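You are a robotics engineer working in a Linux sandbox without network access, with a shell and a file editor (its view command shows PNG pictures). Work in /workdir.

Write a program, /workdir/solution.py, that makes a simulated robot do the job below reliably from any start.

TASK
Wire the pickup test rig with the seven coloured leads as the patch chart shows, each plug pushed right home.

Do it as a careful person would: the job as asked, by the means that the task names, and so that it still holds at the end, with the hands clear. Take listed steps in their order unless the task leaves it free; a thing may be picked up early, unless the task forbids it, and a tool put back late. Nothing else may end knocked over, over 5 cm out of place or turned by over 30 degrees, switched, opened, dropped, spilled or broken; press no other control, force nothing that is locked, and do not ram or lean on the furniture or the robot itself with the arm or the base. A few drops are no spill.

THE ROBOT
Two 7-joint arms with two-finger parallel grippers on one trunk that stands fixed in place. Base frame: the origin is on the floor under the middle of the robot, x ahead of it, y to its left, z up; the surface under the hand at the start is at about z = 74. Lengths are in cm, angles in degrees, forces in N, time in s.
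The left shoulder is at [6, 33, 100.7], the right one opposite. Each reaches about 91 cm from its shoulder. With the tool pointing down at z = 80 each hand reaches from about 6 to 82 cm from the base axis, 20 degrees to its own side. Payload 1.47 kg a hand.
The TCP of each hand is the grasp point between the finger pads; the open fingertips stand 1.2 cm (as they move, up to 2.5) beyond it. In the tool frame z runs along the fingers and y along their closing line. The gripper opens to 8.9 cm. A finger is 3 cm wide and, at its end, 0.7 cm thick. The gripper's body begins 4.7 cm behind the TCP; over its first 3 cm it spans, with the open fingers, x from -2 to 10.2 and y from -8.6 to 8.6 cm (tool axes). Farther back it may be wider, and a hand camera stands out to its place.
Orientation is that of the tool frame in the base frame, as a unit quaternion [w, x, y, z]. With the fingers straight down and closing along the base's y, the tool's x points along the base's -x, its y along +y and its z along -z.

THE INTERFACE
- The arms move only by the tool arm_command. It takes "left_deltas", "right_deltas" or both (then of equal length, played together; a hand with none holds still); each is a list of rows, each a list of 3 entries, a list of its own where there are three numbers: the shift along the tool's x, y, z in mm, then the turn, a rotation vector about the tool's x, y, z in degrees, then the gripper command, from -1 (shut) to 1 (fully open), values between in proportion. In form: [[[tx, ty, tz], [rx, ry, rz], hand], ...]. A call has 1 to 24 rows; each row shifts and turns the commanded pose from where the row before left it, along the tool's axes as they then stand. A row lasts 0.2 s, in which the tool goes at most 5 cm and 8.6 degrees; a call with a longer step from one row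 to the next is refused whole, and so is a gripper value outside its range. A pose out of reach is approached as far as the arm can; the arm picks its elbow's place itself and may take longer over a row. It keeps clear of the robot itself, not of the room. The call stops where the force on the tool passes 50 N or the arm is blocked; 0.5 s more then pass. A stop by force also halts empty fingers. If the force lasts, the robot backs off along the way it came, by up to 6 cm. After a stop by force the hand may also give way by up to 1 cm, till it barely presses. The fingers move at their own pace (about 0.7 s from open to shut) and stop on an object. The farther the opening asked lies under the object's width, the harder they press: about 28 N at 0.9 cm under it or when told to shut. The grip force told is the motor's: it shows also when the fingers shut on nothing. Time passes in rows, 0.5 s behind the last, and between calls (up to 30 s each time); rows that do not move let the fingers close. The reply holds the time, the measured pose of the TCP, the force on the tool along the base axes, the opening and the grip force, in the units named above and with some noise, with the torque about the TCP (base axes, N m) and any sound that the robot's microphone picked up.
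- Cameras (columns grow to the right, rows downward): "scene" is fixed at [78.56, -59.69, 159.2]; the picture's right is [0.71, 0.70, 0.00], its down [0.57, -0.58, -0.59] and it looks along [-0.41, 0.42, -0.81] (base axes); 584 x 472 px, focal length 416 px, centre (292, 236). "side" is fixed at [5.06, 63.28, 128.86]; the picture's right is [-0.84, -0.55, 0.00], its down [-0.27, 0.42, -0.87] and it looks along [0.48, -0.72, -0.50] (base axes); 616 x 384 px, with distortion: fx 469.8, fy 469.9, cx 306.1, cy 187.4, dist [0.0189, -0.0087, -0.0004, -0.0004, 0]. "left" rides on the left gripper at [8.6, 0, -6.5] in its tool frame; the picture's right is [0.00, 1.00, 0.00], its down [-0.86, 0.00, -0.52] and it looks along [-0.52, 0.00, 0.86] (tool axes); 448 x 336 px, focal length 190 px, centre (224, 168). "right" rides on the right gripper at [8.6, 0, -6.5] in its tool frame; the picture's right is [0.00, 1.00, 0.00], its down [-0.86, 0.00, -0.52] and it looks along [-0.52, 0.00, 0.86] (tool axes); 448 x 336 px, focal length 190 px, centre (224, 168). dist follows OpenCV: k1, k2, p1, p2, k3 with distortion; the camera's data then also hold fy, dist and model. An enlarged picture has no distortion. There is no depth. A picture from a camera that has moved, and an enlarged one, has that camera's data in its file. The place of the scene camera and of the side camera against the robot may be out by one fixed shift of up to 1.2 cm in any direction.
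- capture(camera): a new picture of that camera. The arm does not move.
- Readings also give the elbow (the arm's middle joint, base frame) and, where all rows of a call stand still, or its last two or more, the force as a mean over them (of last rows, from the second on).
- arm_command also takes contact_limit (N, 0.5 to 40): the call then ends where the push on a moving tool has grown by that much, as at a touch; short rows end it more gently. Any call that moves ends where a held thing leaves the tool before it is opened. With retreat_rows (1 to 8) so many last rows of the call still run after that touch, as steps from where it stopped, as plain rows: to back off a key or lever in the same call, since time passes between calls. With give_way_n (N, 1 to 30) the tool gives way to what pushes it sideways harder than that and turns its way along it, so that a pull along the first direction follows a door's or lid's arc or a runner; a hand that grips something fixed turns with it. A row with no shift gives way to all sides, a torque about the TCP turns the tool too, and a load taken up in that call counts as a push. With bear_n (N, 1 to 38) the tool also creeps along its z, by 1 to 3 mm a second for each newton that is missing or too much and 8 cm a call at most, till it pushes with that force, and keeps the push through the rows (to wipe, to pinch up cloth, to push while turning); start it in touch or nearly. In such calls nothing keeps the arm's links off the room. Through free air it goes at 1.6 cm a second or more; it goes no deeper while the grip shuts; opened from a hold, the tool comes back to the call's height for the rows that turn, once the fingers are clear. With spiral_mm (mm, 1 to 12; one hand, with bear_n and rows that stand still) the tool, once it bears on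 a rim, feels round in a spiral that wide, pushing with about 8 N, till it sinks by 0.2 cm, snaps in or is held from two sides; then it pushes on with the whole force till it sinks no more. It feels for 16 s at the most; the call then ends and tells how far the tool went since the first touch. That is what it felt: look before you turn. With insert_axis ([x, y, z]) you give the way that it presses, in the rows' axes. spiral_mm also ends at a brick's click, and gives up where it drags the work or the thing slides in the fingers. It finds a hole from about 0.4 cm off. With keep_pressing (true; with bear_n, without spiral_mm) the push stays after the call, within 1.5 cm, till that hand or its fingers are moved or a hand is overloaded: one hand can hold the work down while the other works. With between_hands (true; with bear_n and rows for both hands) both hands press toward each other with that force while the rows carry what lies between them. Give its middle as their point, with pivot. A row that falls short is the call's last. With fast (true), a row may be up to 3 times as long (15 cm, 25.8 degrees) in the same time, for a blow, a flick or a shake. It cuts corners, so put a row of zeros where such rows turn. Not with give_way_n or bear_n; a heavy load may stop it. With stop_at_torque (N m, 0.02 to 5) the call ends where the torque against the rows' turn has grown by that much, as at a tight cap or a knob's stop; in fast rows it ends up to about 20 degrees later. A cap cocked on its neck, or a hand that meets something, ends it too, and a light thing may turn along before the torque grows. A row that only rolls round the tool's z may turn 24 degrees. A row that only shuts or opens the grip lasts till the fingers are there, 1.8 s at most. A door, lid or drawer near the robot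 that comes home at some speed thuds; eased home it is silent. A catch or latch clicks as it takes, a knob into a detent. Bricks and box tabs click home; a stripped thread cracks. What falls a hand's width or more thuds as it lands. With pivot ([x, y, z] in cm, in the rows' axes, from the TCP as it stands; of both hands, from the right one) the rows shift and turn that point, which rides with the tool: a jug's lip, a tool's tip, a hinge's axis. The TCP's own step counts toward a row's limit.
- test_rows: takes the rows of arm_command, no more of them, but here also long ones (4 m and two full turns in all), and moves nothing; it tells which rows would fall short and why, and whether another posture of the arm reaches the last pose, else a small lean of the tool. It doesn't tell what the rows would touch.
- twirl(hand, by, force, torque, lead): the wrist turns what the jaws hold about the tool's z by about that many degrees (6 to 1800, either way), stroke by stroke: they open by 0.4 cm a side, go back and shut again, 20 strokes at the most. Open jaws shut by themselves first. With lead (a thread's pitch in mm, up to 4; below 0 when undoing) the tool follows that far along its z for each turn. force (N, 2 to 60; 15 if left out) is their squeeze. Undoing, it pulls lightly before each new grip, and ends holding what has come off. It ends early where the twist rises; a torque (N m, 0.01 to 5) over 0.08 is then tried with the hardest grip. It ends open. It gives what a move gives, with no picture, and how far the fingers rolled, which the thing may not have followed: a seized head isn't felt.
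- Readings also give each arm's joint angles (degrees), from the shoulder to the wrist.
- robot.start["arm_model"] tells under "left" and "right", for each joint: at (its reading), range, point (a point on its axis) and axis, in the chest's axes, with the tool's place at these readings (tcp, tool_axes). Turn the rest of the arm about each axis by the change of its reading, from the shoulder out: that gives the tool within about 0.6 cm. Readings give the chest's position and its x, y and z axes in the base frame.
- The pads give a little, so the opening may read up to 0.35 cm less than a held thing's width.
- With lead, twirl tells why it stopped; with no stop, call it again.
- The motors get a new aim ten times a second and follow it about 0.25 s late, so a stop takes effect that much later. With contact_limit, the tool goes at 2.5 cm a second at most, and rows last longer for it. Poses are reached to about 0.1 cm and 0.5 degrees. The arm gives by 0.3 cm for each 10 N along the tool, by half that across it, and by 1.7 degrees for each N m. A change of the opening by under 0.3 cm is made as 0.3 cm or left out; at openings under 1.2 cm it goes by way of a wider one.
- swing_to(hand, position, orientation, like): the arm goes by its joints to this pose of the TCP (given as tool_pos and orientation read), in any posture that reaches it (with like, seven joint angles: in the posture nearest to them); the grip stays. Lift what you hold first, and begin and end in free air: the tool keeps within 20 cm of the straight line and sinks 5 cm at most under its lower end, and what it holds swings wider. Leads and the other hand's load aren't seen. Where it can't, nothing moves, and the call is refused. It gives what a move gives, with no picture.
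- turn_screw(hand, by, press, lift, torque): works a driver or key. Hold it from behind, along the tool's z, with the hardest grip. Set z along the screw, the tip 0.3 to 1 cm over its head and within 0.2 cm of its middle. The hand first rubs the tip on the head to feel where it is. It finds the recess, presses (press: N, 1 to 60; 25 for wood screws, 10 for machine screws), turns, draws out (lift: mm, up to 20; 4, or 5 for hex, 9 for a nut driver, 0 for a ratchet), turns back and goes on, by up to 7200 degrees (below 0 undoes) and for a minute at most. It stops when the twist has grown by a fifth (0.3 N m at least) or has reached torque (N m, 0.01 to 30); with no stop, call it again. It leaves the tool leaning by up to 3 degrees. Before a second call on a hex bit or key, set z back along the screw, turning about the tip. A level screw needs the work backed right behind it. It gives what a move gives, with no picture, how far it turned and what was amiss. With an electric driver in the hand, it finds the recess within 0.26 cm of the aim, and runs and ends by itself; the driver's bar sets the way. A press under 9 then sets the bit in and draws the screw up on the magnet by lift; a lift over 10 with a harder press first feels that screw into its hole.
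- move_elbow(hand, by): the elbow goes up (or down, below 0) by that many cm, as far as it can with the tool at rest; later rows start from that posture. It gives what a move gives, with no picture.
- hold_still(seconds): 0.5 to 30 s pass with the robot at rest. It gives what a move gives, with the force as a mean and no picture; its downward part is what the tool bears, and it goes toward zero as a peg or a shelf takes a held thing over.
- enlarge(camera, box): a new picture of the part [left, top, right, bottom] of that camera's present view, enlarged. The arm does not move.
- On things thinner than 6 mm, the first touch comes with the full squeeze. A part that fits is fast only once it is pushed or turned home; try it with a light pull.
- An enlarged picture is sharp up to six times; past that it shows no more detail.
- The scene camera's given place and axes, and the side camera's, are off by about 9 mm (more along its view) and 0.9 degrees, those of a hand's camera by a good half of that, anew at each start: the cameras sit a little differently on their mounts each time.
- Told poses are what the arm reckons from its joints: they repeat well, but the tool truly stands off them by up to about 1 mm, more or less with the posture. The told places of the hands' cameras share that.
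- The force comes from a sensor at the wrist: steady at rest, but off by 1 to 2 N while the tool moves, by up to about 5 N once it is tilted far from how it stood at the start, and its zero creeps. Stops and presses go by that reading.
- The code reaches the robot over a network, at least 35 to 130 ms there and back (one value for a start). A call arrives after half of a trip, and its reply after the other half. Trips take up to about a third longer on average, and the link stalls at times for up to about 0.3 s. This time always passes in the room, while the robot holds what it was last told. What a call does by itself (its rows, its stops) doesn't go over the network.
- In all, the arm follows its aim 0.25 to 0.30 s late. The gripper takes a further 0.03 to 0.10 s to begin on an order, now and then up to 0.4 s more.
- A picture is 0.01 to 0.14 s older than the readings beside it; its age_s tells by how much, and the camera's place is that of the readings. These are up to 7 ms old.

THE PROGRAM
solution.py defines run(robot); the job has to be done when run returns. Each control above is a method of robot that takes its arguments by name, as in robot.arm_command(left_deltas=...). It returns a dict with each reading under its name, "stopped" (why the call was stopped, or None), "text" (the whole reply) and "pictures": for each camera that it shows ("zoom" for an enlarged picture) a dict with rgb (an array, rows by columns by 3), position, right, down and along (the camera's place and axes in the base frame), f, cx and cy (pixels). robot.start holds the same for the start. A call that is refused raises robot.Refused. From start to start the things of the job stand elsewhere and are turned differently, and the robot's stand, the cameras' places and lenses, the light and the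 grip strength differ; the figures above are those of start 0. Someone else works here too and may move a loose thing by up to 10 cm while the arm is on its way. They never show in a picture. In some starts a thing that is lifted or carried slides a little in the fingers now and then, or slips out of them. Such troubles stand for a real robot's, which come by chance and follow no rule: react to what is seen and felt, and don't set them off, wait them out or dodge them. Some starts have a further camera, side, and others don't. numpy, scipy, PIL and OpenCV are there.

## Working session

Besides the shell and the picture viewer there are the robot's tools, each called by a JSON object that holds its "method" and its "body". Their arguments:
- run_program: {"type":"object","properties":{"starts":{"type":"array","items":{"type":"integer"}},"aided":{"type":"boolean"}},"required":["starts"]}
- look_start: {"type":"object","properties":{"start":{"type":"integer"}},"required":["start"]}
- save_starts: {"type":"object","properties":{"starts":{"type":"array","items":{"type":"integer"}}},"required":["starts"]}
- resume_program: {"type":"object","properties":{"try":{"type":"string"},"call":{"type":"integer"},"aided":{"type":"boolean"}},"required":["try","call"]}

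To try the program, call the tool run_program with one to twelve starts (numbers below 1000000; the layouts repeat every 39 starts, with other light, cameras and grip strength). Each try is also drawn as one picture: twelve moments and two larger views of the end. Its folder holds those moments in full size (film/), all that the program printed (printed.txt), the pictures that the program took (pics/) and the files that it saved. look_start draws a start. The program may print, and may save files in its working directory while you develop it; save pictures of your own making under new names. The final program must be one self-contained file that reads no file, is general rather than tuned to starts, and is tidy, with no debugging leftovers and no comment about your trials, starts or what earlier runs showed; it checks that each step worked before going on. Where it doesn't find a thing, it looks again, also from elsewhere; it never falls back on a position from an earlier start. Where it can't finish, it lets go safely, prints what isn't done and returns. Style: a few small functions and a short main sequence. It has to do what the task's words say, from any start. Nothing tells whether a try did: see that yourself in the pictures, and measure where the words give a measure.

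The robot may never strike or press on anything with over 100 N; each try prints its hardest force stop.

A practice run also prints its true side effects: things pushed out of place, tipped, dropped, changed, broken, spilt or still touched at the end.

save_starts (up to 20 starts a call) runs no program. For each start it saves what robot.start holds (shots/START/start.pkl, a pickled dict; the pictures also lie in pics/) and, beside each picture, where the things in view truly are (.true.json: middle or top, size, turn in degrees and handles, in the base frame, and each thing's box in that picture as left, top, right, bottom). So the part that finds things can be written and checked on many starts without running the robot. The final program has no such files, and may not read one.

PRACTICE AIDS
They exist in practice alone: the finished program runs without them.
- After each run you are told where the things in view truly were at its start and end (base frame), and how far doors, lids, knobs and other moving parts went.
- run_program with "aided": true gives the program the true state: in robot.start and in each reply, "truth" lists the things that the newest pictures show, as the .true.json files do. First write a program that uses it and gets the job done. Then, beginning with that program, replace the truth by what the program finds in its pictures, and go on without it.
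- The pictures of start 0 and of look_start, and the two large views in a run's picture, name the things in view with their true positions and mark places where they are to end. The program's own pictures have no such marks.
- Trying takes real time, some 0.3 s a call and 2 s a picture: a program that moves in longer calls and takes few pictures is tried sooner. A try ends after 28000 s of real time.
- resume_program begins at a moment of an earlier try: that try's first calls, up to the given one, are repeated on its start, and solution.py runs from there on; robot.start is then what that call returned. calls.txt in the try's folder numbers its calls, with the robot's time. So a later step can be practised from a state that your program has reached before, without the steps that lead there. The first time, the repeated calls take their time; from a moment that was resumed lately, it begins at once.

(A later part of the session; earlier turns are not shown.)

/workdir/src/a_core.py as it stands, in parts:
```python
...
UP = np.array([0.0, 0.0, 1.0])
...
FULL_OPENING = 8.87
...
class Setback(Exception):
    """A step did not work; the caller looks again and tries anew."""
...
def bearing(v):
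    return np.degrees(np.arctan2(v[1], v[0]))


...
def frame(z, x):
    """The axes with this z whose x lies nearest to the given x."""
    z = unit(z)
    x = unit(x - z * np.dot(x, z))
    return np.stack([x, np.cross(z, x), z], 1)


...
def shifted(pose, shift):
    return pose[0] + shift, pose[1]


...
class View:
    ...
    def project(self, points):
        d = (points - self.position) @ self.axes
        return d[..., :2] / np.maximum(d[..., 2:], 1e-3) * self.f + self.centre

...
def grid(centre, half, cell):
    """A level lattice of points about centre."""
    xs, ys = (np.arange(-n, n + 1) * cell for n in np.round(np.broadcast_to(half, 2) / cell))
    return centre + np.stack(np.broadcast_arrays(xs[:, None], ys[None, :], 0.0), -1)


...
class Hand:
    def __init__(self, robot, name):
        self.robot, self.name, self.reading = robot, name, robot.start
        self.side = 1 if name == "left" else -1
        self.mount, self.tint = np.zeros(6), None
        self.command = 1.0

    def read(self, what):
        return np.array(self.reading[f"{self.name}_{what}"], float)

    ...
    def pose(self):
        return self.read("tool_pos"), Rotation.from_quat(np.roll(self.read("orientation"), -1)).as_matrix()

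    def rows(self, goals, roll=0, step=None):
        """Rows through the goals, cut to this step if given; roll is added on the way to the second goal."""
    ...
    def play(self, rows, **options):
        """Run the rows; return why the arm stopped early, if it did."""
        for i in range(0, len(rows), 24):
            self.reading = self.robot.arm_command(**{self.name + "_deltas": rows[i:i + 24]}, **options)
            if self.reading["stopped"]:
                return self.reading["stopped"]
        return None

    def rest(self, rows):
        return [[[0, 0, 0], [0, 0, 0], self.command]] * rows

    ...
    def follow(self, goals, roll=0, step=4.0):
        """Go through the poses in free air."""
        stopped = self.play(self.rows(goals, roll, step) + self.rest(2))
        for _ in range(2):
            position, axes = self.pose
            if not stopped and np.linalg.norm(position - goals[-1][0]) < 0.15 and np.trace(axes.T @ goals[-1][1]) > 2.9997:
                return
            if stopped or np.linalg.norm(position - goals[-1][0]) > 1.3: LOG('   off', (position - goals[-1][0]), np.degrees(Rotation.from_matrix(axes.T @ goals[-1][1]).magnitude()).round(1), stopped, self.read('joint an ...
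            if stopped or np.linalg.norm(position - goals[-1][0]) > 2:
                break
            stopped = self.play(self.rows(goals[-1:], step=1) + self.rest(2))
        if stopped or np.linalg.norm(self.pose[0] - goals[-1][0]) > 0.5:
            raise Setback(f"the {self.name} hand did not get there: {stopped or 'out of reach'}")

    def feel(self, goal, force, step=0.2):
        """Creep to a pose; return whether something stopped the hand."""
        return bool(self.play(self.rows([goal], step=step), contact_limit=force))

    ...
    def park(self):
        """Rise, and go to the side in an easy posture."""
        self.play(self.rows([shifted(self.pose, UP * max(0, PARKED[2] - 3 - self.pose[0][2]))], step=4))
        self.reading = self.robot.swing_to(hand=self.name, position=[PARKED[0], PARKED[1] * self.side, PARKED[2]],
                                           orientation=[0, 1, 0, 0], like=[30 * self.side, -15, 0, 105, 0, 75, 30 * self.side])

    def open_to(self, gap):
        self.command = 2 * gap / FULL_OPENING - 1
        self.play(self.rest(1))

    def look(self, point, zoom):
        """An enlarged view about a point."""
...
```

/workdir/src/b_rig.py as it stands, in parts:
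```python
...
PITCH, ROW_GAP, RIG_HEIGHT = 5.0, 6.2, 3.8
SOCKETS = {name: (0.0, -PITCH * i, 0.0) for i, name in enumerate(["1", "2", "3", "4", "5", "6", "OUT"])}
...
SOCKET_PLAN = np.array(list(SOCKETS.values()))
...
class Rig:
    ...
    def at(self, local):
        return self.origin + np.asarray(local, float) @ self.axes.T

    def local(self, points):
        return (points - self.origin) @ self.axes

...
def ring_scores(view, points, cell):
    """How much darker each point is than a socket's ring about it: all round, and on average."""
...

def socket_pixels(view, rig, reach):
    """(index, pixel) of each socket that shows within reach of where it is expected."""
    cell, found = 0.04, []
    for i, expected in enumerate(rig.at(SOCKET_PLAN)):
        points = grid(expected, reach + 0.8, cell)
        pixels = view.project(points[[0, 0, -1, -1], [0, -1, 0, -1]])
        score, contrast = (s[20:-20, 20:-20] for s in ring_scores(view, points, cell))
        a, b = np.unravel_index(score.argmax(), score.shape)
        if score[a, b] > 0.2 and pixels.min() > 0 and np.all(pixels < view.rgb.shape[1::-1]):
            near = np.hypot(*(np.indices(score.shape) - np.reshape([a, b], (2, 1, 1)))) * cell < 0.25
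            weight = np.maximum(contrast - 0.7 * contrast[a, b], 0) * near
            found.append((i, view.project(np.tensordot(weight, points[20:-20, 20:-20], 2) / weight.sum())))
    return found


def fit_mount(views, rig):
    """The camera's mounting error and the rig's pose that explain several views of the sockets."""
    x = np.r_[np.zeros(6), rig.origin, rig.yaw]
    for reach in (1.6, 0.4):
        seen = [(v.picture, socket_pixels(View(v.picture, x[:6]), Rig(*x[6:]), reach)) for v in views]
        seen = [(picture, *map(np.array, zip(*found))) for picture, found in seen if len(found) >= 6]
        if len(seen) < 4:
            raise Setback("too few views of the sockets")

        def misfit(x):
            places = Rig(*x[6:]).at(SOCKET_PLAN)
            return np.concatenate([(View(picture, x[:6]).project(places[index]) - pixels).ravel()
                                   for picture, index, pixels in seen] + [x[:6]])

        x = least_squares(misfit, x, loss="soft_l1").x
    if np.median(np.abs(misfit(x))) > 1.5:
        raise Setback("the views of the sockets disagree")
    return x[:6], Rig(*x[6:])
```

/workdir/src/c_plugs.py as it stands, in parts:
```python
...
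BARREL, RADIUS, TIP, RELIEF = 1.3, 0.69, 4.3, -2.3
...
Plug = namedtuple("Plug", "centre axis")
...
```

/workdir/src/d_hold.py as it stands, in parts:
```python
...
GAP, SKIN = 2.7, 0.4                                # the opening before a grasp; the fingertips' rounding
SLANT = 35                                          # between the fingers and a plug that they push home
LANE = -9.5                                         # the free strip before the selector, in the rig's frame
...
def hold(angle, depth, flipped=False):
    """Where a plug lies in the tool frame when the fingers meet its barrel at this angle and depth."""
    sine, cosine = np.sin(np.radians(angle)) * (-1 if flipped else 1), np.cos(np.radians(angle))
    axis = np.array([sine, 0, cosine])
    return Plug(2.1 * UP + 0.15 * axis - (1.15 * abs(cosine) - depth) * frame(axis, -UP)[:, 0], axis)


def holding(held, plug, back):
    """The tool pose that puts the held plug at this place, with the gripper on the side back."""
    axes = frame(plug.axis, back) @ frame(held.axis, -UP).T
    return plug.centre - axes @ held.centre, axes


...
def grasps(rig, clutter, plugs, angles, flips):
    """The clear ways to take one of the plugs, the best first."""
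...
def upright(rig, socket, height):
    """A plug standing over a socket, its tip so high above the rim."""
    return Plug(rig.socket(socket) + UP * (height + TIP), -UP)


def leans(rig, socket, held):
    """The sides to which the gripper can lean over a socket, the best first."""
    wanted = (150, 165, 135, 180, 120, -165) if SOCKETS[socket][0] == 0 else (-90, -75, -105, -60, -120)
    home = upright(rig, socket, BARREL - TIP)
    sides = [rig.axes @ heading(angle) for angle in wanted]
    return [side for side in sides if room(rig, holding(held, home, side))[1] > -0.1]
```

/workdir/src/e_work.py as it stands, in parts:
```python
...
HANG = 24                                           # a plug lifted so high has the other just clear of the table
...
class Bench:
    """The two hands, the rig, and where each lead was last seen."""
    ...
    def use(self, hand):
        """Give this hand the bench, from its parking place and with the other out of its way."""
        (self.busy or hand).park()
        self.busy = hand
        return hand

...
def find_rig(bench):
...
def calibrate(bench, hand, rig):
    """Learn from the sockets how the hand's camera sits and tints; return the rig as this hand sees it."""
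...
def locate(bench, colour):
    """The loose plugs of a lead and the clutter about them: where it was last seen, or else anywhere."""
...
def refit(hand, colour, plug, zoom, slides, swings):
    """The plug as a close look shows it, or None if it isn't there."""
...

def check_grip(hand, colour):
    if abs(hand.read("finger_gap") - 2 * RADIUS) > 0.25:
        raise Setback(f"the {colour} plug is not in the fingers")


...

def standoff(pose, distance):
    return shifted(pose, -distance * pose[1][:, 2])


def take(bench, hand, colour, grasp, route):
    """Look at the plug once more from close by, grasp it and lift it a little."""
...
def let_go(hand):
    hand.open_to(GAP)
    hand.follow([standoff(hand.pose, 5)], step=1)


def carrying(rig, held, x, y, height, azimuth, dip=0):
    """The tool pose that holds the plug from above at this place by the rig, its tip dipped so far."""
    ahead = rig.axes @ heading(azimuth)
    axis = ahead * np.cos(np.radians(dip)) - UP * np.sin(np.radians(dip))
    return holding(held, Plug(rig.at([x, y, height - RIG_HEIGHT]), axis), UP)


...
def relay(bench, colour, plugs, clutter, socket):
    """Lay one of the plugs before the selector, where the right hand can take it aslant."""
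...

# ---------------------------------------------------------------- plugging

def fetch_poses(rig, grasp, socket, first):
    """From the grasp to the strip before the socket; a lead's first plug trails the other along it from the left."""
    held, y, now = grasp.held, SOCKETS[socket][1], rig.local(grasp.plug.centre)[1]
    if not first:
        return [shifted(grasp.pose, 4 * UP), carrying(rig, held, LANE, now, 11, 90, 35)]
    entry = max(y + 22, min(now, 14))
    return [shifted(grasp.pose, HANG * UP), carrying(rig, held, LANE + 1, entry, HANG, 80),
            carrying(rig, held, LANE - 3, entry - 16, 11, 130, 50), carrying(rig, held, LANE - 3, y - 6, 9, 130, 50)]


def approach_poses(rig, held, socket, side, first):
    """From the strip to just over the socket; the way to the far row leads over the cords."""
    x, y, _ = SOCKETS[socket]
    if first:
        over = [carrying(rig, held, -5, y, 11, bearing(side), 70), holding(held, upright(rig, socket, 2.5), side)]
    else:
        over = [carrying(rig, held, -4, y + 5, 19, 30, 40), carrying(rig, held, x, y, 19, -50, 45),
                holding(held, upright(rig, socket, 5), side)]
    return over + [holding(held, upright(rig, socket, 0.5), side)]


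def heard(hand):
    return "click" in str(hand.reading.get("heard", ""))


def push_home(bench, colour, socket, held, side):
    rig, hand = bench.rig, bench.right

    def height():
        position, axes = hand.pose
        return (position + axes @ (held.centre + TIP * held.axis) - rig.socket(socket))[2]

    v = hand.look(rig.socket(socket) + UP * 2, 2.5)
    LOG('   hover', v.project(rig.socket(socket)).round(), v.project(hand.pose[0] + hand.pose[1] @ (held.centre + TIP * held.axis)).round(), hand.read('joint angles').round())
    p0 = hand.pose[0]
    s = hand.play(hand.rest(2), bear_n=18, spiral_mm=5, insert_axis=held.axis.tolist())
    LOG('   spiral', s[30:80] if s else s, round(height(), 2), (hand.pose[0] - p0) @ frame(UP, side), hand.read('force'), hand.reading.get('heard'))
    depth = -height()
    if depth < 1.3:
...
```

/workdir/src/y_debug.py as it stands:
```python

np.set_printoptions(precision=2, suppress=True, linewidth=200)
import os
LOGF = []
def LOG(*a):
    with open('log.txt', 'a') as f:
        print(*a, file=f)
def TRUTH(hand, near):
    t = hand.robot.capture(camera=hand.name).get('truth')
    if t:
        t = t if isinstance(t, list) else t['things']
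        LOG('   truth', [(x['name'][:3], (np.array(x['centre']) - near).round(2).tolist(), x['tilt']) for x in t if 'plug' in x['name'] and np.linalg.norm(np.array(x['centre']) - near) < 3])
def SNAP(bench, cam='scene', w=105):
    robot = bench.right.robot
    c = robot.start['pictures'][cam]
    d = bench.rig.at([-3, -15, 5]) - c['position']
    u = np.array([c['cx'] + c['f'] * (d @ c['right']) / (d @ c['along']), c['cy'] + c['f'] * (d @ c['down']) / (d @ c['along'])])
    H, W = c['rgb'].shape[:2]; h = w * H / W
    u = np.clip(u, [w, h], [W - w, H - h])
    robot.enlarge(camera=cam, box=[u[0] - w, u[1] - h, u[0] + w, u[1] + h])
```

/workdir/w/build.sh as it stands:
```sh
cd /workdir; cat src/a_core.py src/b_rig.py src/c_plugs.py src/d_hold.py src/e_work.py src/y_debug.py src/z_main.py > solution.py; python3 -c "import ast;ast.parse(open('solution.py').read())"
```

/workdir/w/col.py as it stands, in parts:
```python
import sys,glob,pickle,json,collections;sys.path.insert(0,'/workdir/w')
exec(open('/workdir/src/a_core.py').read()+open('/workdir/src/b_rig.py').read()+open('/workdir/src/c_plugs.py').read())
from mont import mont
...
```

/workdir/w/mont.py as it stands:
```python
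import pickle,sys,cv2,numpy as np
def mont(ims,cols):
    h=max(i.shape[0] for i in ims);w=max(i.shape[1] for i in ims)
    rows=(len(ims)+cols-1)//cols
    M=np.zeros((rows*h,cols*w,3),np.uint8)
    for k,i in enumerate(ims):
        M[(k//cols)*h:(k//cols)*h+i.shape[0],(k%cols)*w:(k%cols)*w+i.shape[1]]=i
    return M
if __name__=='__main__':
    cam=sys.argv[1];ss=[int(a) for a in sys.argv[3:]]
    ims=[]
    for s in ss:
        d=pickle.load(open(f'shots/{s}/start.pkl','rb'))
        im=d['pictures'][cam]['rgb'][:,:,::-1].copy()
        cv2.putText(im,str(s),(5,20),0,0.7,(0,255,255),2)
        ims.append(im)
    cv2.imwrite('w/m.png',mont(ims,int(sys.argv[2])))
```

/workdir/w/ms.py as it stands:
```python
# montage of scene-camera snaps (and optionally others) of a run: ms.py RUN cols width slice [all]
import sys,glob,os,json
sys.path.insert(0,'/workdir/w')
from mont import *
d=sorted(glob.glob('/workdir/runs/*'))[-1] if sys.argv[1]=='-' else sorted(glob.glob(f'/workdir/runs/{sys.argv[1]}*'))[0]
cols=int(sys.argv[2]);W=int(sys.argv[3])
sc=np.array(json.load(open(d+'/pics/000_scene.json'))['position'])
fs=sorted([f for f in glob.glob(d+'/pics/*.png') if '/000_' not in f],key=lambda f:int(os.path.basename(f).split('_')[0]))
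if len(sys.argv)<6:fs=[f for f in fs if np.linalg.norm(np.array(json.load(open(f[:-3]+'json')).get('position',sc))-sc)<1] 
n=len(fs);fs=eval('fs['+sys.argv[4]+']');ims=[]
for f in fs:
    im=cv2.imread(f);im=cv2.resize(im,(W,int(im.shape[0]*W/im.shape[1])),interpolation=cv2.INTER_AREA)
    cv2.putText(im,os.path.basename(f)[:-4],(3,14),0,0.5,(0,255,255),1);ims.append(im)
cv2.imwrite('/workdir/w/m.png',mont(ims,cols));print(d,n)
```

```bash
cd /workdir && python3 - <<'EOF'
import re
p='src/b_rig.py'; s=open(p).read()
old=s[s.index('def socket_pixels'):s.index('def fit_mount')]
new='''def find_ring(view, expected, reach):
    """The middle of the socket that shows within reach of where it is expected, or None."""
    cell = 0.04
    points = grid(expected, reach + 0.8, cell)
    pixels = view.project(points[[0, 0, -1, -1], [0, -1, 0, -1]])
    score, contrast = (s[20:-20, 20:-20] for s in ring_scores(view, points, cell))
    a, b = np.unravel_index(score.argmax(), score.shape)
    if score[a, b] < 0.2 or pixels.min() < 0 or np.any(pixels > view.rgb.shape[1::-1]):
        return None
    near = np.hypot(*(np.indices(score.shape) - np.reshape([a, b], (2, 1, 1)))) * cell < 0.25
    weight = np.maximum(contrast - 0.7 * contrast[a, b], 0) * near
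    return np.tensordot(weight, points[20:-20, 20:-20], 2) / weight.sum()


def socket_pixels(view, rig, reach):
    """(index, pixel) of each socket that shows."""
    rings = [find_ring(view, expected, reach) for expected in rig.at(SOCKET_PLAN)]
    return [(i, view.project(ring)) for i, ring in enumerate(rings) if ring is not None]


'''
open(p,'w').write(s.replace(old,new))
EOF
cat runs/015_start0/pics/110_zoom.json; cat w/base.py; sed -n 1,30p w/col.py; cat src/z_collect.py
```

```text
{"position": [31.74, -0.33, 84.03], "right": [0.4949, 0.869, 0.0048], "down": [0.298, -0.1748, 0.9384], "along": [0.8163, -0.463, -0.3454], "f": 475.1, "cx": 221.5, "cy": 149.7, "age_s": 0.041}import numpy as np, cv2, pickle, time
from scipy.spatial.transform import Rotation as Ro
np.set_printoptions(precision=2,suppress=True,linewidth=200)
def pose(r,h):
    q=r[h+'_orientation']
    return np.array(r[h+'_tool_pos'],float),Ro.from_quat(list(q[1:])+[q[0]]).as_matrix()
def rows_to(p,R,p1,R1,g,step=4.5,turn=8.0):
    rv=Ro.from_matrix(R.T@R1).as_rotvec()
    n=int(max(1,np.ceil(np.linalg.norm(p1-p)/step),np.ceil(np.degrees(np.linalg.norm(rv))/turn)))
    rows=[]
    for i in range(n):
        Ri=R@Ro.from_rotvec(rv*i/n).as_matrix()
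        rows.append([(Ri.T@(p1-p)*10/n).tolist(),np.degrees(rv/n).tolist(),g])
    return rows
class B:
    def __init__(s,robot):
        s.r=robot;s.last=robot.start;s.g={'left':1,'right':1}
    def go(s,h,p1,R1=None,g=None,step=4.5,turn=8.0,**kw):
        p,R=pose(s.last,h)
        if R1 is None:R1=R
        if g is not None:s.g[h]=g
        rows=rows_to(p,R,np.array(p1,float),R1,s.g[h],step,turn)
        for i in range(0,len(rows),24):
            s.last=s.r.arm_command(**{h+'_deltas':rows[i:i+24]},**kw)
            if s.last['stopped']:print('STOP',s.last['stopped']);break
        return s.last
DOWN=np.array([[-1,0,0],[0,1,0],[0,0,-1.]])
def ori(yaw=0,pitch=0):
    return Ro.from_euler('z',yaw,degrees=True).as_matrix()@DOWN@Ro.from_euler('y',pitch,degrees=True).as_matrix()
def proj(c,P):
    d=np.asarray(P,float)-c['position']
    z=d@c['along']
    return np.stack([c['cx']+c['f']*(d@c['right'])/z,c['cy']+c['f']*(d@c['down'])/z],-1)
def frame(z,x):
    z=np.array(z,float);z/=np.linalg.norm(z);x=np.array(x,float);x-=z*(x@z);x/=np.linalg.norm(x)
    return np.stack([x,np.cross(z,x),z],1)
def quat(R):
    q=Ro.from_matrix(R).as_quat();return [q[3],q[0],q[1],q[2]]
def camof(r,h):
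    p,R=pose(r,h)
    return dict(position=p+R@[8.6,0,-6.5],right=R@[0,1,0],down=R@[-.8556,0,-.5176],along=R@[-.5176,0,.8556],f=190.1,cx=224,cy=168)
def zoom_at(robot,r,h,P,k):
    u=proj(camof(r,h),P);w,hh=224/k,168/k
    u=np.clip(u,[w,hh],[448-w,336-hh])
    return robot.enlarge(camera=h,box=[u[0]-w,u[1]-hh,u[0]+w,u[1]+hh])['pictures']['zoom']
def swing(b,h,p,R,**kw):
    b.last=b.r.swing_to(hand=h,position=list(map(float,p)),orientation=list(map(float,quat(R))),**kw);return b.last
def look_pose(target,dist,yaw,tilt,side=0):
    # yaw 180: camera ahead of the gripper; tilt: camera axis leaning along picture-up
    R=Ro.from_euler('z',yaw,degrees=True).as_matrix()@Ro.from_euler('x',side,degrees=True).as_matrix()@ori(0,31.17+tilt)
    al=R@[-.5176,0,.8556]
    return np.array(target,float)-al*dist-R@[8.6,0,-6.5],R
def plugR(a,xside,phi):
    # tool orientation with plug axis a=(sin phi,0,cos phi) in the tool; xside: side on which the tool's +x lies
    F=frame(a,xside)
    return F@Ro.from_euler('y',-phi,degrees=True).as_matrix()
def show(r,h,tag=''):
    p,R=pose(r,h)
    print(tag,r['t'],p,np.array(r[h+'_force']),np.array(r[h+'_moment']),r[h+'_finger_gap'],r[h+'_finger_force'],r['stopped'] or '')
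def snap(robot,cam,P,w):
    c=robot.start['pictures'][cam];u=proj(c,P);H,W=c['rgb'].shape[:2];h=w*H/W
    u=np.clip(u,[w,h],[W-w,H-h])
    robot.enlarge(camera=cam,box=[u[0]-w,u[1]-h,u[0]+w,u[1]+h])
def grip(b,h,g):
    b.g[h]=g;b.last=b.r.arm_command(**{h+'_deltas':[[[0,0,0],[0,0,0],g]]});return b.last
def pick_slant(b,h,c,yaw,phi=35):
    a=np.array([np.cos(np.radians(yaw+90)),np.sin(np.radians(yaw+90)),0])
    rear=np.array(c)-2.1*a
    R=plugR(a,[0,0,1],phi)
    p=rear+.45*a-R@np.array([-1.15,0,2.1])
    r=swing(b,h,p+[0,0,12],R)
    r=b.go(h,p+[0,0,1.5],R,g=-.35)
    r=b.go(h,p+[0,0,-1],R,contact_limit=3)
    r=b.go(h,pose(r,h)[0]+[0,0,.15],R)
    r=grip(b,h,-1);show(r,h,'grip')
    p,R=pose(r,h);tip=R.T@(rear+5.4*a-p)
    b.go(h,p+[0,0,10],R,step=2)
    return tip
def plugs(r,name):
    return [(t['centre'],t['yaw'],t['tilt']) for t in r['truth'] if t['name']==name+' plug'] if isinstance(r['truth'],list) else [(t['centre'],t['yaw'],t['tilt']) for t in r['truth']['things'] if t['name']==name+' plug']
import sys,glob,pickle,json,collections;sys.path.insert(0,'/workdir/w')
exec(open('/workdir/src/a_core.py').read()+open('/workdir/src/b_rig.py').read()+open('/workdir/src/c_plugs.py').read())
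from mont import mont
np.set_printoptions(precision=2,suppress=True,linewidth=200)
def truth(s):
    seen={}
    for f in glob.glob(f'/workdir/shots/{s}/pics/*.true.json'):
        for t in json.load(open(f))['things']:
            if 'plug' in t['name']:seen[tuple(t['centre'])]=(t['name'].split()[0],np.array(t['centre'])-heading(t['yaw']+90)*.75,heading(t['yaw']+90))
    return list(seen.values())
def data():
    for f in sorted(glob.glob('/workdir/runs/00[89]*/d.pkl')):
        yield int(f.split('start')[1].split('/')[0]),pickle.load(open(f,'rb'))
if __name__=='__main__':
  ims=[]
  for s,D in data():
    rig=Rig(*D['rigright']);row=[]
    for h,c in(('left',[3,16,-3.1]),('right',[3,-44,-3.1])):
        v=View(D['home'+h][0],D['mount'+h])
        row.append(v.sample(v.rgb,grid(rig.at(c),(22,14),.125))[::-1,::-1])
    ims.append(np.hstack(row))
  cv2.imwrite('/workdir/w/m.png',mont(ims,4)[...,::-1])

import pickle
def run(robot):
    L,R=Hand(robot,'left'),Hand(robot,'right');D={}
    def vis(h,pose,tag):
        s=h.move(*pose);e=np.linalg.norm(h.pose[0]-pose[0])
        if s or e>.3:print(tag,h.name,s,round(e,1),h.read('joint angles'))
    def park(h):
        h.move(np.r_[h.pose[0][:2],113]);vis(h,camera_pose(np.array([38,h.side*52,77.8]),45,h.side*10),'park')
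    park(L);park(R)
    vis(R,camera_pose(np.array([42,-5,77.8]),44),'wide')
    v=R.look_wide();D['wide']=v.picture
    rig=spot_rig(v,77.8)
    for h in (R,L):
        c=rig.at([3,-17,0]);views=[]
        for d,az,sl in[(32,0,(0,0)),(27,-50*h.side,(0,-.15*h.side)),(36,0,(.4,0)),(28,35*h.side,(.1,-.3*h.side)),(30,-25*h.side,(.05,-.5*h.side))]:
            vis(h,camera_pose(c,d,az,sl),'cal');views.append(h.look(c,1.6))
        D['cal'+h.name]=[v.picture for v in views]
        try:
            h.mount,rg=fit_mount(views,rig);D['mount'+h.name]=h.mount;D['rig'+h.name]=np.r_[rg.origin,rg.yaw]
            if h is R:rig=rg
        except Setback as e:print(e)
        if h is R:
            t=rig.at([24,-15,8]);vis(h,camera_pose(t,42,0,(1.3,0)),'chart');D['chart']=h.look(t,1.7).picture
        D['home'+h.name]=[]
        t=rig.at([3,16 if h is L else -46,-3])
        for sl in((.05,-.25*h.side),(.3,.2*h.side)):
            vis(h,camera_pose(t,38,0,sl),'home');D['home'+h.name].append(h.look_wide().picture)
        park(h)
    pickle.dump(D,open('d.pkl','wb'))
```

```bash
cd /workdir && python3 - <<'EOF'
p='src/a_core.py'; s=open(p).read()
s=s.replace('''        self.command = 1.0

    def read''','''        self.command, self.trail = 1.0, []          # the trail: poses passed since the fingers last moved

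    def read''')
s=s.replace('''        """Go through the poses in free air."""
        stopped''','''        """Go through the poses in free air."""
        self.trail += [self.pose, *goals[:-1]]
        stopped''')
s=s.replace('''        self.command = 2 * gap / FULL_OPENING - 1
''','''        self.command, self.trail = 2 * gap / FULL_OPENING - 1, []
''')
open(p,'w').write(s)

p='src/e_work.py'; s=open(p).read()
s=s[:s.index('# ---------------------------------------------------------------- plugging')]
old=s[s.index('def check_grip'):s.index('def standoff')]
new='''def holds_plug(hand):
    return hand.command == -1 and abs(hand.read("finger_gap") - 2 * RADIUS) < 0.25


def check_grip(hand, colour):
    if not holds_plug(hand):
        raise Setback(f"the {colour} plug is not in the fingers")


def in_hand(hand, colour, held):
    """Where the camera sees the plug in the tool frame, after any slide between the pads."""
    check_grip(hand, colour)
    position, axes = hand.pose
    axis = axes @ held.axis
    plug = refit(hand, colour, Plug(position + axes @ held.centre, axis), 2.4, [axis, axes[:, 1]], [])
    if not plug:
        raise Setback(f"the {colour} plug sits badly in the fingers")
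    return Plug((plug.centre - position) @ axes, held.axis)


'''
s=s.replace(old,new)
s=s.replace('''def carrying(''','''def back_out(hand):
    """After a setback: take a held plug back the way it came, and let go."""
    if holds_plug(hand) and hand.trail:
        first, *way = hand.trail
        hand.play(hand.rows(way[::-1] + [shifted(first, 3 * UP)], step=2))
        hand.feel(first, 3)
    hand.open_to(GAP)
    hand.play(hand.rows([standoff(hand.pose, 5)], step=1))


def carrying(''')
open(p,'w').write(s)

open('src/f_plug.py','w').write('''# ---------------------------------------------------------------- plugging

# Where to feel for a socket, toward the camera and across; the camera judges the first less well.
PROBES = sorted(((0.28 * (i + j / 2), 0.24 * j) for i in range(-4, 5) for j in (0, 1, -1)),
                key=lambda at: np.hypot(at[0] - 0.01, 2.2 * at[1]))[:19]


def fetch_poses(rig, grasp, socket, first):
    """From the grasp to the strip before the socket; a lead's first plug trails the other along it from the left."""
    held, y, now = grasp.held, SOCKETS[socket][1], rig.local(grasp.plug.centre)[1]
    if not first:
        return [shifted(grasp.pose, 4 * UP), carrying(rig, held, LANE, now, 11, 90, 35)]
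    entry = max(y + 22, min(now, 14))
    return [shifted(grasp.pose, HANG * UP), carrying(rig, held, LANE + 1, entry, HANG, 80),
            carrying(rig, held, LANE - 3, entry - 16, 11, 130, 50), carrying(rig, held, LANE - 3, y - 6, 9, 130, 50)]


def approach_poses(rig, held, socket, side):
    """From the strip to over the socket; the way to the far row leads over the cords."""
    x, y, _ = SOCKETS[socket]
    if x == 0:
        over = [carrying(rig, held, -5, y, 12, bearing(side), 70)]
    else:
        over = [carrying(rig, held, -4, y + 5, 19, 30, 40), carrying(rig, held, x, y, 19, -50, 45)]
    return over + [holding(held, upright(rig, socket, 4), side)]


def enter(rig, hand, colour, socket, held, side):
    """From over the socket, find it by eye and touch and push the plug in as far as the grip allows."""
    ring = find_ring(hand.look(rig.socket(socket), 3), rig.socket(socket), 0.7)
    LOG('   ring', ring if ring is None else (ring - rig.socket(socket)) @ frame(UP, side), hand.read('joint angles').round())
    rim = rig.socket(socket) if ring is None else ring
    for probe in PROBES:
        check_grip(hand, colour)
        touching = holding(held, Plug(rim + frame(UP, side)[:, :2] @ probe + TIP * UP, -UP), side)
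        hand.follow([shifted(hand.pose, UP * max(0, touching[0][2] + 0.6 - hand.pose[0][2])), shifted(touching, 0.8 * UP)], step=1)
        hand.feel(shifted(touching, -1.6 * UP), 4)
        LOG('   probe', np.array(probe), round(hand.pose[0][2] - touching[0][2], 2))
        if hand.pose[0][2] < touching[0][2] - 0.7:
            hand.play(hand.rest(2), bear_n=18, spiral_mm=2, insert_axis=held.axis.tolist())
            LOG('   pushed', (hand.pose[0] - touching[0]) @ frame(UP, side) + [*probe, 0], hand.reading.get('heard'))
            return
    raise Setback(f"the {colour} plug does not find socket {socket}")


def snapped(hand):
    return "snap" in str(hand.reading.get("heard"))


def standing_out(rig, hand, socket):
    """How far the plug in a socket stands above its home, or None if it isn't there."""
    home = upright(rig, socket, BARREL - TIP + 0.2)
    plug = refit(hand, rig.seated[socket], home, 3, [UP, hand.pose[1][:, 1]], [])
    TRUTH(hand, rig.socket(socket))
    return plug and plug.centre[2] - home.centre[2]


def pinch_pose(rig, socket, side, out):
    """The fingertips about the strain relief of a plug that stands so far out of its socket."""
    axes = holding(hold(SLANT, 0), upright(rig, socket, 0), side)[1]
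    return rig.socket(socket) + UP * (2 * BARREL + SKIN + 0.5 + out) - axes @ [1.0, 0, 2.1], axes


def press_home(rig, hand, socket, side):
    """With the open fingers about a plug in its socket, push on its shoulder until it has snapped in."""
    home = snapped(hand)
    for force in (20, 24, 28, None):
        hand.open_to(GAP - 0.5)
        hand.follow([shifted(hand.pose, UP * (pinch_pose(rig, socket, side, 0.5)[0] - hand.pose[0])[2])], step=1)
        out = standing_out(rig, hand, socket)
        LOG('   out', out, home)
        if out is None:
            raise Setback(f"no plug shows in socket {socket}")
        if out < (0.4 if home else 0.15 if force != 20 else -1):
            return
        if force:
            hand.follow([pinch_pose(rig, socket, side, max(out, 0))], step=1)
            hand.open_to(0)
            p0 = hand.pose[0]
            hand.play(hand.rest(10), bear_n=force, insert_axis=(-UP @ hand.pose[1]).tolist())
            LOG('   press', hand.pose[0] - p0, hand.read('finger_gap'), hand.reading.get('heard'))
            home = snapped(hand)
    raise Setback(f"the plug in socket {socket} does not go home")


def plan_plugging(rig, hand, options, socket, first):
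    """The first of the grasps from which the hand can go all the way, with its route and lean; or None."""
    for grasp in options:
        for side in leans(rig, socket, grasp.held)[:3]:
            way = fetch_poses(rig, grasp, socket, first) + approach_poses(rig, grasp.held, socket, side)
            route = hand.route(standoff(grasp.pose, 6), [grasp.pose, *way, shifted(way[-1], -7 * UP)])
            if route:
                return grasp, route, side
    return None


def plug_in(bench, colour, socket):
    """Put a loose plug of this lead into the socket, or lay it where that can be done next."""
    rig, hand = bench.rig, bench.right
    other = next((s for s in rig.seated if rig.seated[s] == colour), None)
    plugs, clutter = locate(bench, colour)
    options = [grasp for grasp in grasps(rig, clutter, plugs, (SLANT,), (False,)) if grasp.cost < 6][:5]
    plan = options and plan_plugging(rig, bench.use(hand), options, socket, not other)
    if not plan:
        return relay(bench, colour, plugs, clutter, other)
    grasp, route, side = plan
    LOG(' take', round(grasp.cost, 1), rig.local(grasp.plug.centre), grasp.plug.axis, grasp.pose[1][:, 2], grasp.held.centre, round(bearing(side)))
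    take(bench, hand, colour, grasp, route)
    hand.follow(fetch_poses(rig, grasp, socket, not other), step=2)
    held = in_hand(hand, colour, grasp.held)
    hand.follow(approach_poses(rig, held, socket, side), step=2)
    SNAP(bench)
    enter(rig, hand, colour, socket, held, side)
    rig.seated[socket] = colour
    bench.places[colour] = rig.at([LANE + 1, SOCKETS[socket][1] + 10, 1 - RIG_HEIGHT])
    press_home(rig, hand, socket, side)
    let_go(hand)
    SNAP(bench)
''')
open('src/z_main.py','w').write('''
def run(robot):
    bench = Bench(robot)
    rig = find_rig(bench)
    calibrate(bench, bench.left, rig)
    bench.rig = calibrate(bench, bench.right, rig)
    LOG(bench.rig.origin, bench.right.tint, bench.left.tint)
    for colour, ends in [("red", "3A"), ("blue", "1B"), ("yellow", "5C"), ("green", "2D"), ("white", "6E"), ("orange", "4F"), ("purple", ["OUT", "IN"])]:
        for socket in ends:
            LOG(colour, socket, bench.right.reading['t'])
            for attempt in range(4):
                try:
                    plug_in(bench, colour, socket)
                except Setback as e:
                    LOG('SETBACK', e, bench.busy.read('joint angles'))
                    SNAP(bench)
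                    back_out(bench.busy)
                if socket in bench.rig.seated:
                    break
            else:
                break
    bench.busy.park()
    SNAP(bench)
''')
EOF
sed -i 's#src/e_work.py#src/e_work.py src/f_plug.py#' w/build.sh; sh w/build.sh
```

```text
(no output)
```

{"method": "run_program", "body": {"starts": [0], "aided": true}}

```text
start 0: the program ran to its end; ended at 2066 s after 1341 calls; force stops 0; side effects: none; picture: runs/017_start0/film.png
truly, at the start (base frame, cm): green patch lead middle [30.7, 19.5, 74.4]; green plug middle [39.1, 24.6, 74.7], turned -70.0 degrees; green plug middle [40.3, 21.8, 74.7], turned -67.0 degrees; red patch lead middle [32.6, 14.9, 74.3]; red plug middle [42.6, 15.8, 74.7], turned -93.0 degrees; red plug middle [41.8, 11.8, 74.7], turned -96.0 degrees; white patch lead middle [60.1, 26.1, 74.3]; white plug middle [50.8, 29.5, 74.7], turned 82.0 degrees; white plug middle [50.2, 25.4, 74.7], turned 82.0 degrees; purple patch lead middle [65.8, 11.5, 74.3]; purple plug middle [57.4, 16.9, 74.7], turned 69.0 degrees; purple plug middle [55.9, 12.9, 74.7], turned 69.0 degrees; blue patch lead middle [26.7, -38.1, 74.3]; blue plug middle [33.6, -31.0, 74.7], turned -56.0 degrees; blue plug middle [35.9, -34.5, 74.7], turned -56.0 degrees; orange patch lead middle [38.1, -50.1, 74.3]
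truly, at the end (base frame, cm): green patch lead middle [46.8, -8.3, 83.0]; green plug middle [43.0, -1.2, 78.1], turned 58.0 degrees; green plug middle [49.2, -11.2, 78.6], turned 24.0 degrees; red patch lead middle [46.9, -1.2, 82.9]; red plug middle [43.0, -6.3, 78.1], turned 64.0 degrees; red plug middle [49.2, 3.7, 78.1], turned 94.0 degrees; white patch lead middle [44.3, -5.7, 80.8]; white plug middle [50.7, 3.5, 78.6], turned -9.0 degrees; white plug middle [37.3, 1.1, 75.1], turned 25.0 degrees; purple patch lead middle [41.4, -5.1, 80.8]; purple plug middle [35.9, 5.0, 74.7], turned -167.0 degrees; purple plug middle [50.4, -0.3, 79.8], turned 180.0 degrees; blue patch lead middle [46.0, -0.1, 80.2]; blue plug middle [50.7, -1.8, 78.8], turned -25.0 degrees; blue plug middle [43.0, 3.8, 78.1], turned 167.0 degrees; orange patch lead middle [39.4, -10.0, 78.9]
```

```bash
cd /workdir; cat $(ls -d runs/* | tail -1)/log.txt | grep -v -e found -e refit | cut -c1-200; python3 w/ms.py - 6 300 :
```

```text
[42.9   3.53 77.89] [ 0.18  0.03 -0.21] [ 0.16  0.05 -0.21]
red 3 61.7
 take 0.7 [-1.2  12.24 -3.11] [ 1.   -0.04 -0.  ] [ 0.82 -0.03 -0.57] [-0.52  0.    2.65] 150
   ring [ 0.23 -0.11  0.  ] [149. -17. -94. 134. -63.  62. -55.]
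   probe [0. 0.] -0.21
   probe [0.28 0.  ] -0.09
   probe [-0.28  0.  ] -1.0
   pushed [ 0.16 -0.19 -3.36] snap
   truth [('red', [0.06, 0.17, 0.21], 1)]
   out -0.36020802340100033 True
red A 156.1
 take -0.2 [ -7.15 -10.72  -1.78] [-0.83  0.28 -0.49] [-0.37  0.33 -0.87] [-0.03  0.    2.3 ] -90
   ring [0.   0.04 0.  ] [-16.  21.  51. 123.  30.  28.  95.]
   probe [0. 0.] -0.15
   probe [0.28 0.  ] -0.08
   probe [-0.28  0.  ] -1.15
   pushed [-0.15  0.02 -2.5 ] None
   truth [('red', [0.1, 0.24, 0.81], 0)]
   out 0.29758153961999767 False
   press [ 0.14  0.04 -0.61] 0.68 snap
   truth [('red', [0.1, 0.24, 0.21], 1)]
   out 0.0017691993332817901 True
blue 1 247.5
 relay right -0.2 [1. 0. 0.] [-0.  0. -1.]
 relay right -0.2 [1. 0. 0.] [-0. -0. -1.]
 relay right -0.2 [1. 0. 0.] [-0.  0. -1.]
 take 0.7 [-10.16  -0.81  -3.11] [ 0.72  0.7  -0.  ] [ 0.59  0.57 -0.57] [-0.52  0.    2.65] 165
   ring [ 0.14 -0.15 -0.  ] [168. -38. -99. 123. -80.  75. -58.]
   probe [0. 0.] -1.08
   pushed [ 0.02 -0.17 -2.14] None
   truth [('blu', [0.1, 0.27, 1.21], 1)]
   out 0.600103724195705 False
   press [ 0.06  0.14 -1.07] 0.68 snap
   truth [('blu', [0.1, 0.17, 0.21], 0)]
   out -0.30286884640955236 True
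blue B 533.4
 take 0.7 [-12.67  -1.64  -3.11] [ 0.88 -0.48  0.  ] [ 0.72 -0.4  -0.57] [-0.52  0.    2.65] -90
   ring [0.13 0.03 0.  ] [ 36.  10. -11. 126.  55.  42.  74.]
   probe [0. 0.] -0.41
   probe [0.28 0.  ] -0.43
   probe [-0.28  0.  ] -0.48
   probe [0.14 0.24] -0.46
   probe [ 0.14 -0.24] -0.51
   probe [-0.14  0.24] -0.64
   probe [-0.14 -0.24] -0.64
   probe [0.56 0.  ] -0.63
   probe [-0.56  0.  ] -0.61
   probe [0.42 0.24] -0.78
   pushed [-0.72  1.1  -2.91] None
   truth [('blu', [0.78, 1.44, 2.51], 130)]
   out None False
SETBACK no plug shows in socket B [ 27.1  17.6  -4.2 124.1  70.5  43.4  57. ]
yellow 5 653.5
 relay right 1.7 [-1.  0.  0.] [-0. -0. -1.]
 relay right -0.2 [1. 0. 0.] [-0. -0. -1.]
 relay right -0.2 [1. 0. 0.] [-0.  0. -1.]
 take 0.7 [-9.57 -0.45 -3.11] [ 0.25  0.97 -0.  ] [ 0.2   0.79 -0.57] [-0.52  0.    2.65] 150
   ring [ 0.34 -0.07  0.  ] [ -9. -19.  48. 153. -36.  31. -82.]
   probe [0. 0.] -1.06
   pushed [ 0.13 -0.16 -3.54] snap
   truth []
   out -0.3970202958321778 True
yellow C 932.2
 take 0.6 [ -6.84 -21.13  -1.99] [-0.68  0.6  -0.43] [-0.17  0.64 -0.75] [-0.03  0.    2.3 ] -90
   ring [ 0.13 -0.03  0.  ] [ 22.   8.  -2. 129.  52.  43.  71.]
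   probe [0. 0.] -0.13
   probe [0.28 0.  ] -0.12
   probe [-0.28  0.  ] -1.21
   pushed [-0.19  0.06 -2.13] None
   truth []
   out 0.5925334133415419 False
   press [ 0.14  0.   -0.03] 0.65 None
   truth []
   out 0.8247822762767356 False
   press [ 0.19 -0.02 -0.54] 0.68 None
   truth []
   out 0.7220094235108832 False
   press [ 0.21 -0.06 -0.09] 0.68 None
   off [-0.15  0.12 -1.46] 0.7 None [ 21.   14.7   1.2 128.6  59.   38.   63.7]
   truth []
   out 0.9123531734302617 False
SETBACK the plug in socket C does not go home [ 20.8  13.    0.8 128.5  57.4  39.5  64.9]
green 2 1039.7
 take 0.7 [-4.47 20.36 -3.11] [0.95 0.3  0.  ] [ 0.78  0.25 -0.57] [-0.52  0.    2.65] 150
   ring [ 0.24  0.08 -0.  ] [  98.   48.  -57.   91. -175.  -53.   80.]
   probe [0. 0.] -1.25
   pushed [ 0.03 -0.06 -3.38] snap
   truth [('gre', [0.08, 0.17, 0.21], 0)]
   out -0.4476105749983361 True
green D 1106.8
 take 1.7 [-5.78 -4.78 -1.77] [-0.54  0.71 -0.46] [ 0.04  0.77 -0.63] [-0.03  0.    2.3 ] -90
   ring [ 0.11 -0.01  0.  ] [ 28.   6. -16. 131.  51.  48.  66.]
   probe [0. 0.] -0.23
   probe [0.28 0.  ] -0.13
   probe [-0.28  0.  ] -1.17
   pushed [-0.12  0.01 -2.87] None
   truth [('gre', [0.04, 0.24, 0.71], 1)]
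   out None False
SETBACK no plug shows in socket D [ 29.8  11.7 -18.  130.4  59.5  48.5  56.3]
white 6 1184.9
 relay left -0.1 [0.94 0.   0.34] [-0.34  0.05 -0.94]
SETBACK no hand can take the white lead [ 25.9 -30.1 -40.3 113.3 -18.8  90.5 -10.5]
 relay right 0.5 [0.94 0.   0.34] [ 0.29  0.18 -0.94]
SETBACK no hand can take the white lead [ 26.  -30.2 -40.2 113.4 -19.1  90.4 -10.5]
orange 4 1335.2
 relay right -0.2 [1. 0. 0.] [-0. -0. -1.]
 relay right -0.2 [-1.  0.  0.] [-0. -0. -1.]
 take 0.7 [-12.6  -13.29  -3.11] [ 0.33 -0.94 -0.  ] [ 0.27 -0.77 -0.57] [-0.52  0.    2.65] 150
   ring [ 0.32 -0.21 -0.  ] [ 50.  -5.  -4. 144. -52.  45. -65.]
   probe [0. 0.] -0.3
   probe [0.28 0.  ] -0.12
   probe [-0.28  0.  ] -0.26
   probe [0.14 0.24] -0.17
   probe [ 0.14 -0.24] -0.15
   probe [-0.14  0.24] -0.33
   probe [-0.14 -0.24] -0.2
   probe [0.56 0.  ] -0.15
   probe [-0.56  0.  ] -0.18
   probe [0.42 0.24] -0.15
   probe [ 0.42 -0.24] -0.15
   probe [-0.42  0.24] -0.19
   probe [-0.42 -0.24] -0.21
   probe [0.84 0.  ] -0.15
   probe [-0.84  0.  ] -0.17
   probe [0.7  0.24] -0.15
   probe [ 0.7  -0.24] -0.16
   probe [-0.7   0.24] -0.18
   probe [-0.7  -0.24] -0.21
SETBACK the orange plug does not find socket 4 [ 44.8   2.2  -0.5 142.9 -58.6  40.5 -57.9]
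 take 0.7 [-12.41 -13.33  -3.11] [ 0.41 -0.91 -0.  ] [ 0.34 -0.75 -0.57] [-0.52  0.    2.65] 150
   ring [ 0.31 -0.05  0.  ] [ 63.  -6. -18. 144. -54.  46. -65.]
   probe [0. 0.] -1.16
   pushed [-0.11 -0.   -3.19] snap
   truth []
   out -0.3229423813353236 True
orange F 1687.9
 relay right -0.5 [ 0.94  0.   -0.34] [-0.1   0.01 -0.99]
 relay right -0.2 [1. 0. 0.] [-0.  0. -1.]
 relay right -0.2 [1. 0. 0.] [-0. -0. -1.]
 relay right -0.2 [1. 0. 0.] [-0. -0. -1.]
purple OUT 1892.2
 relay left -0.2 [-1.  0.  0.] [-0. -0. -1.]
 relay right -0.2 [1. 0. 0.] [-0. -0. -1.]
 relay right 0.2 [ 0.94  0.   -0.34] [ 0.09 -0.33 -0.94]
SETBACK no hand can take the purple lead [ 25.7 -30.2 -40.  113.6 -19.   90.3 -10.6]
/workdir/runs/017_start0 41
```

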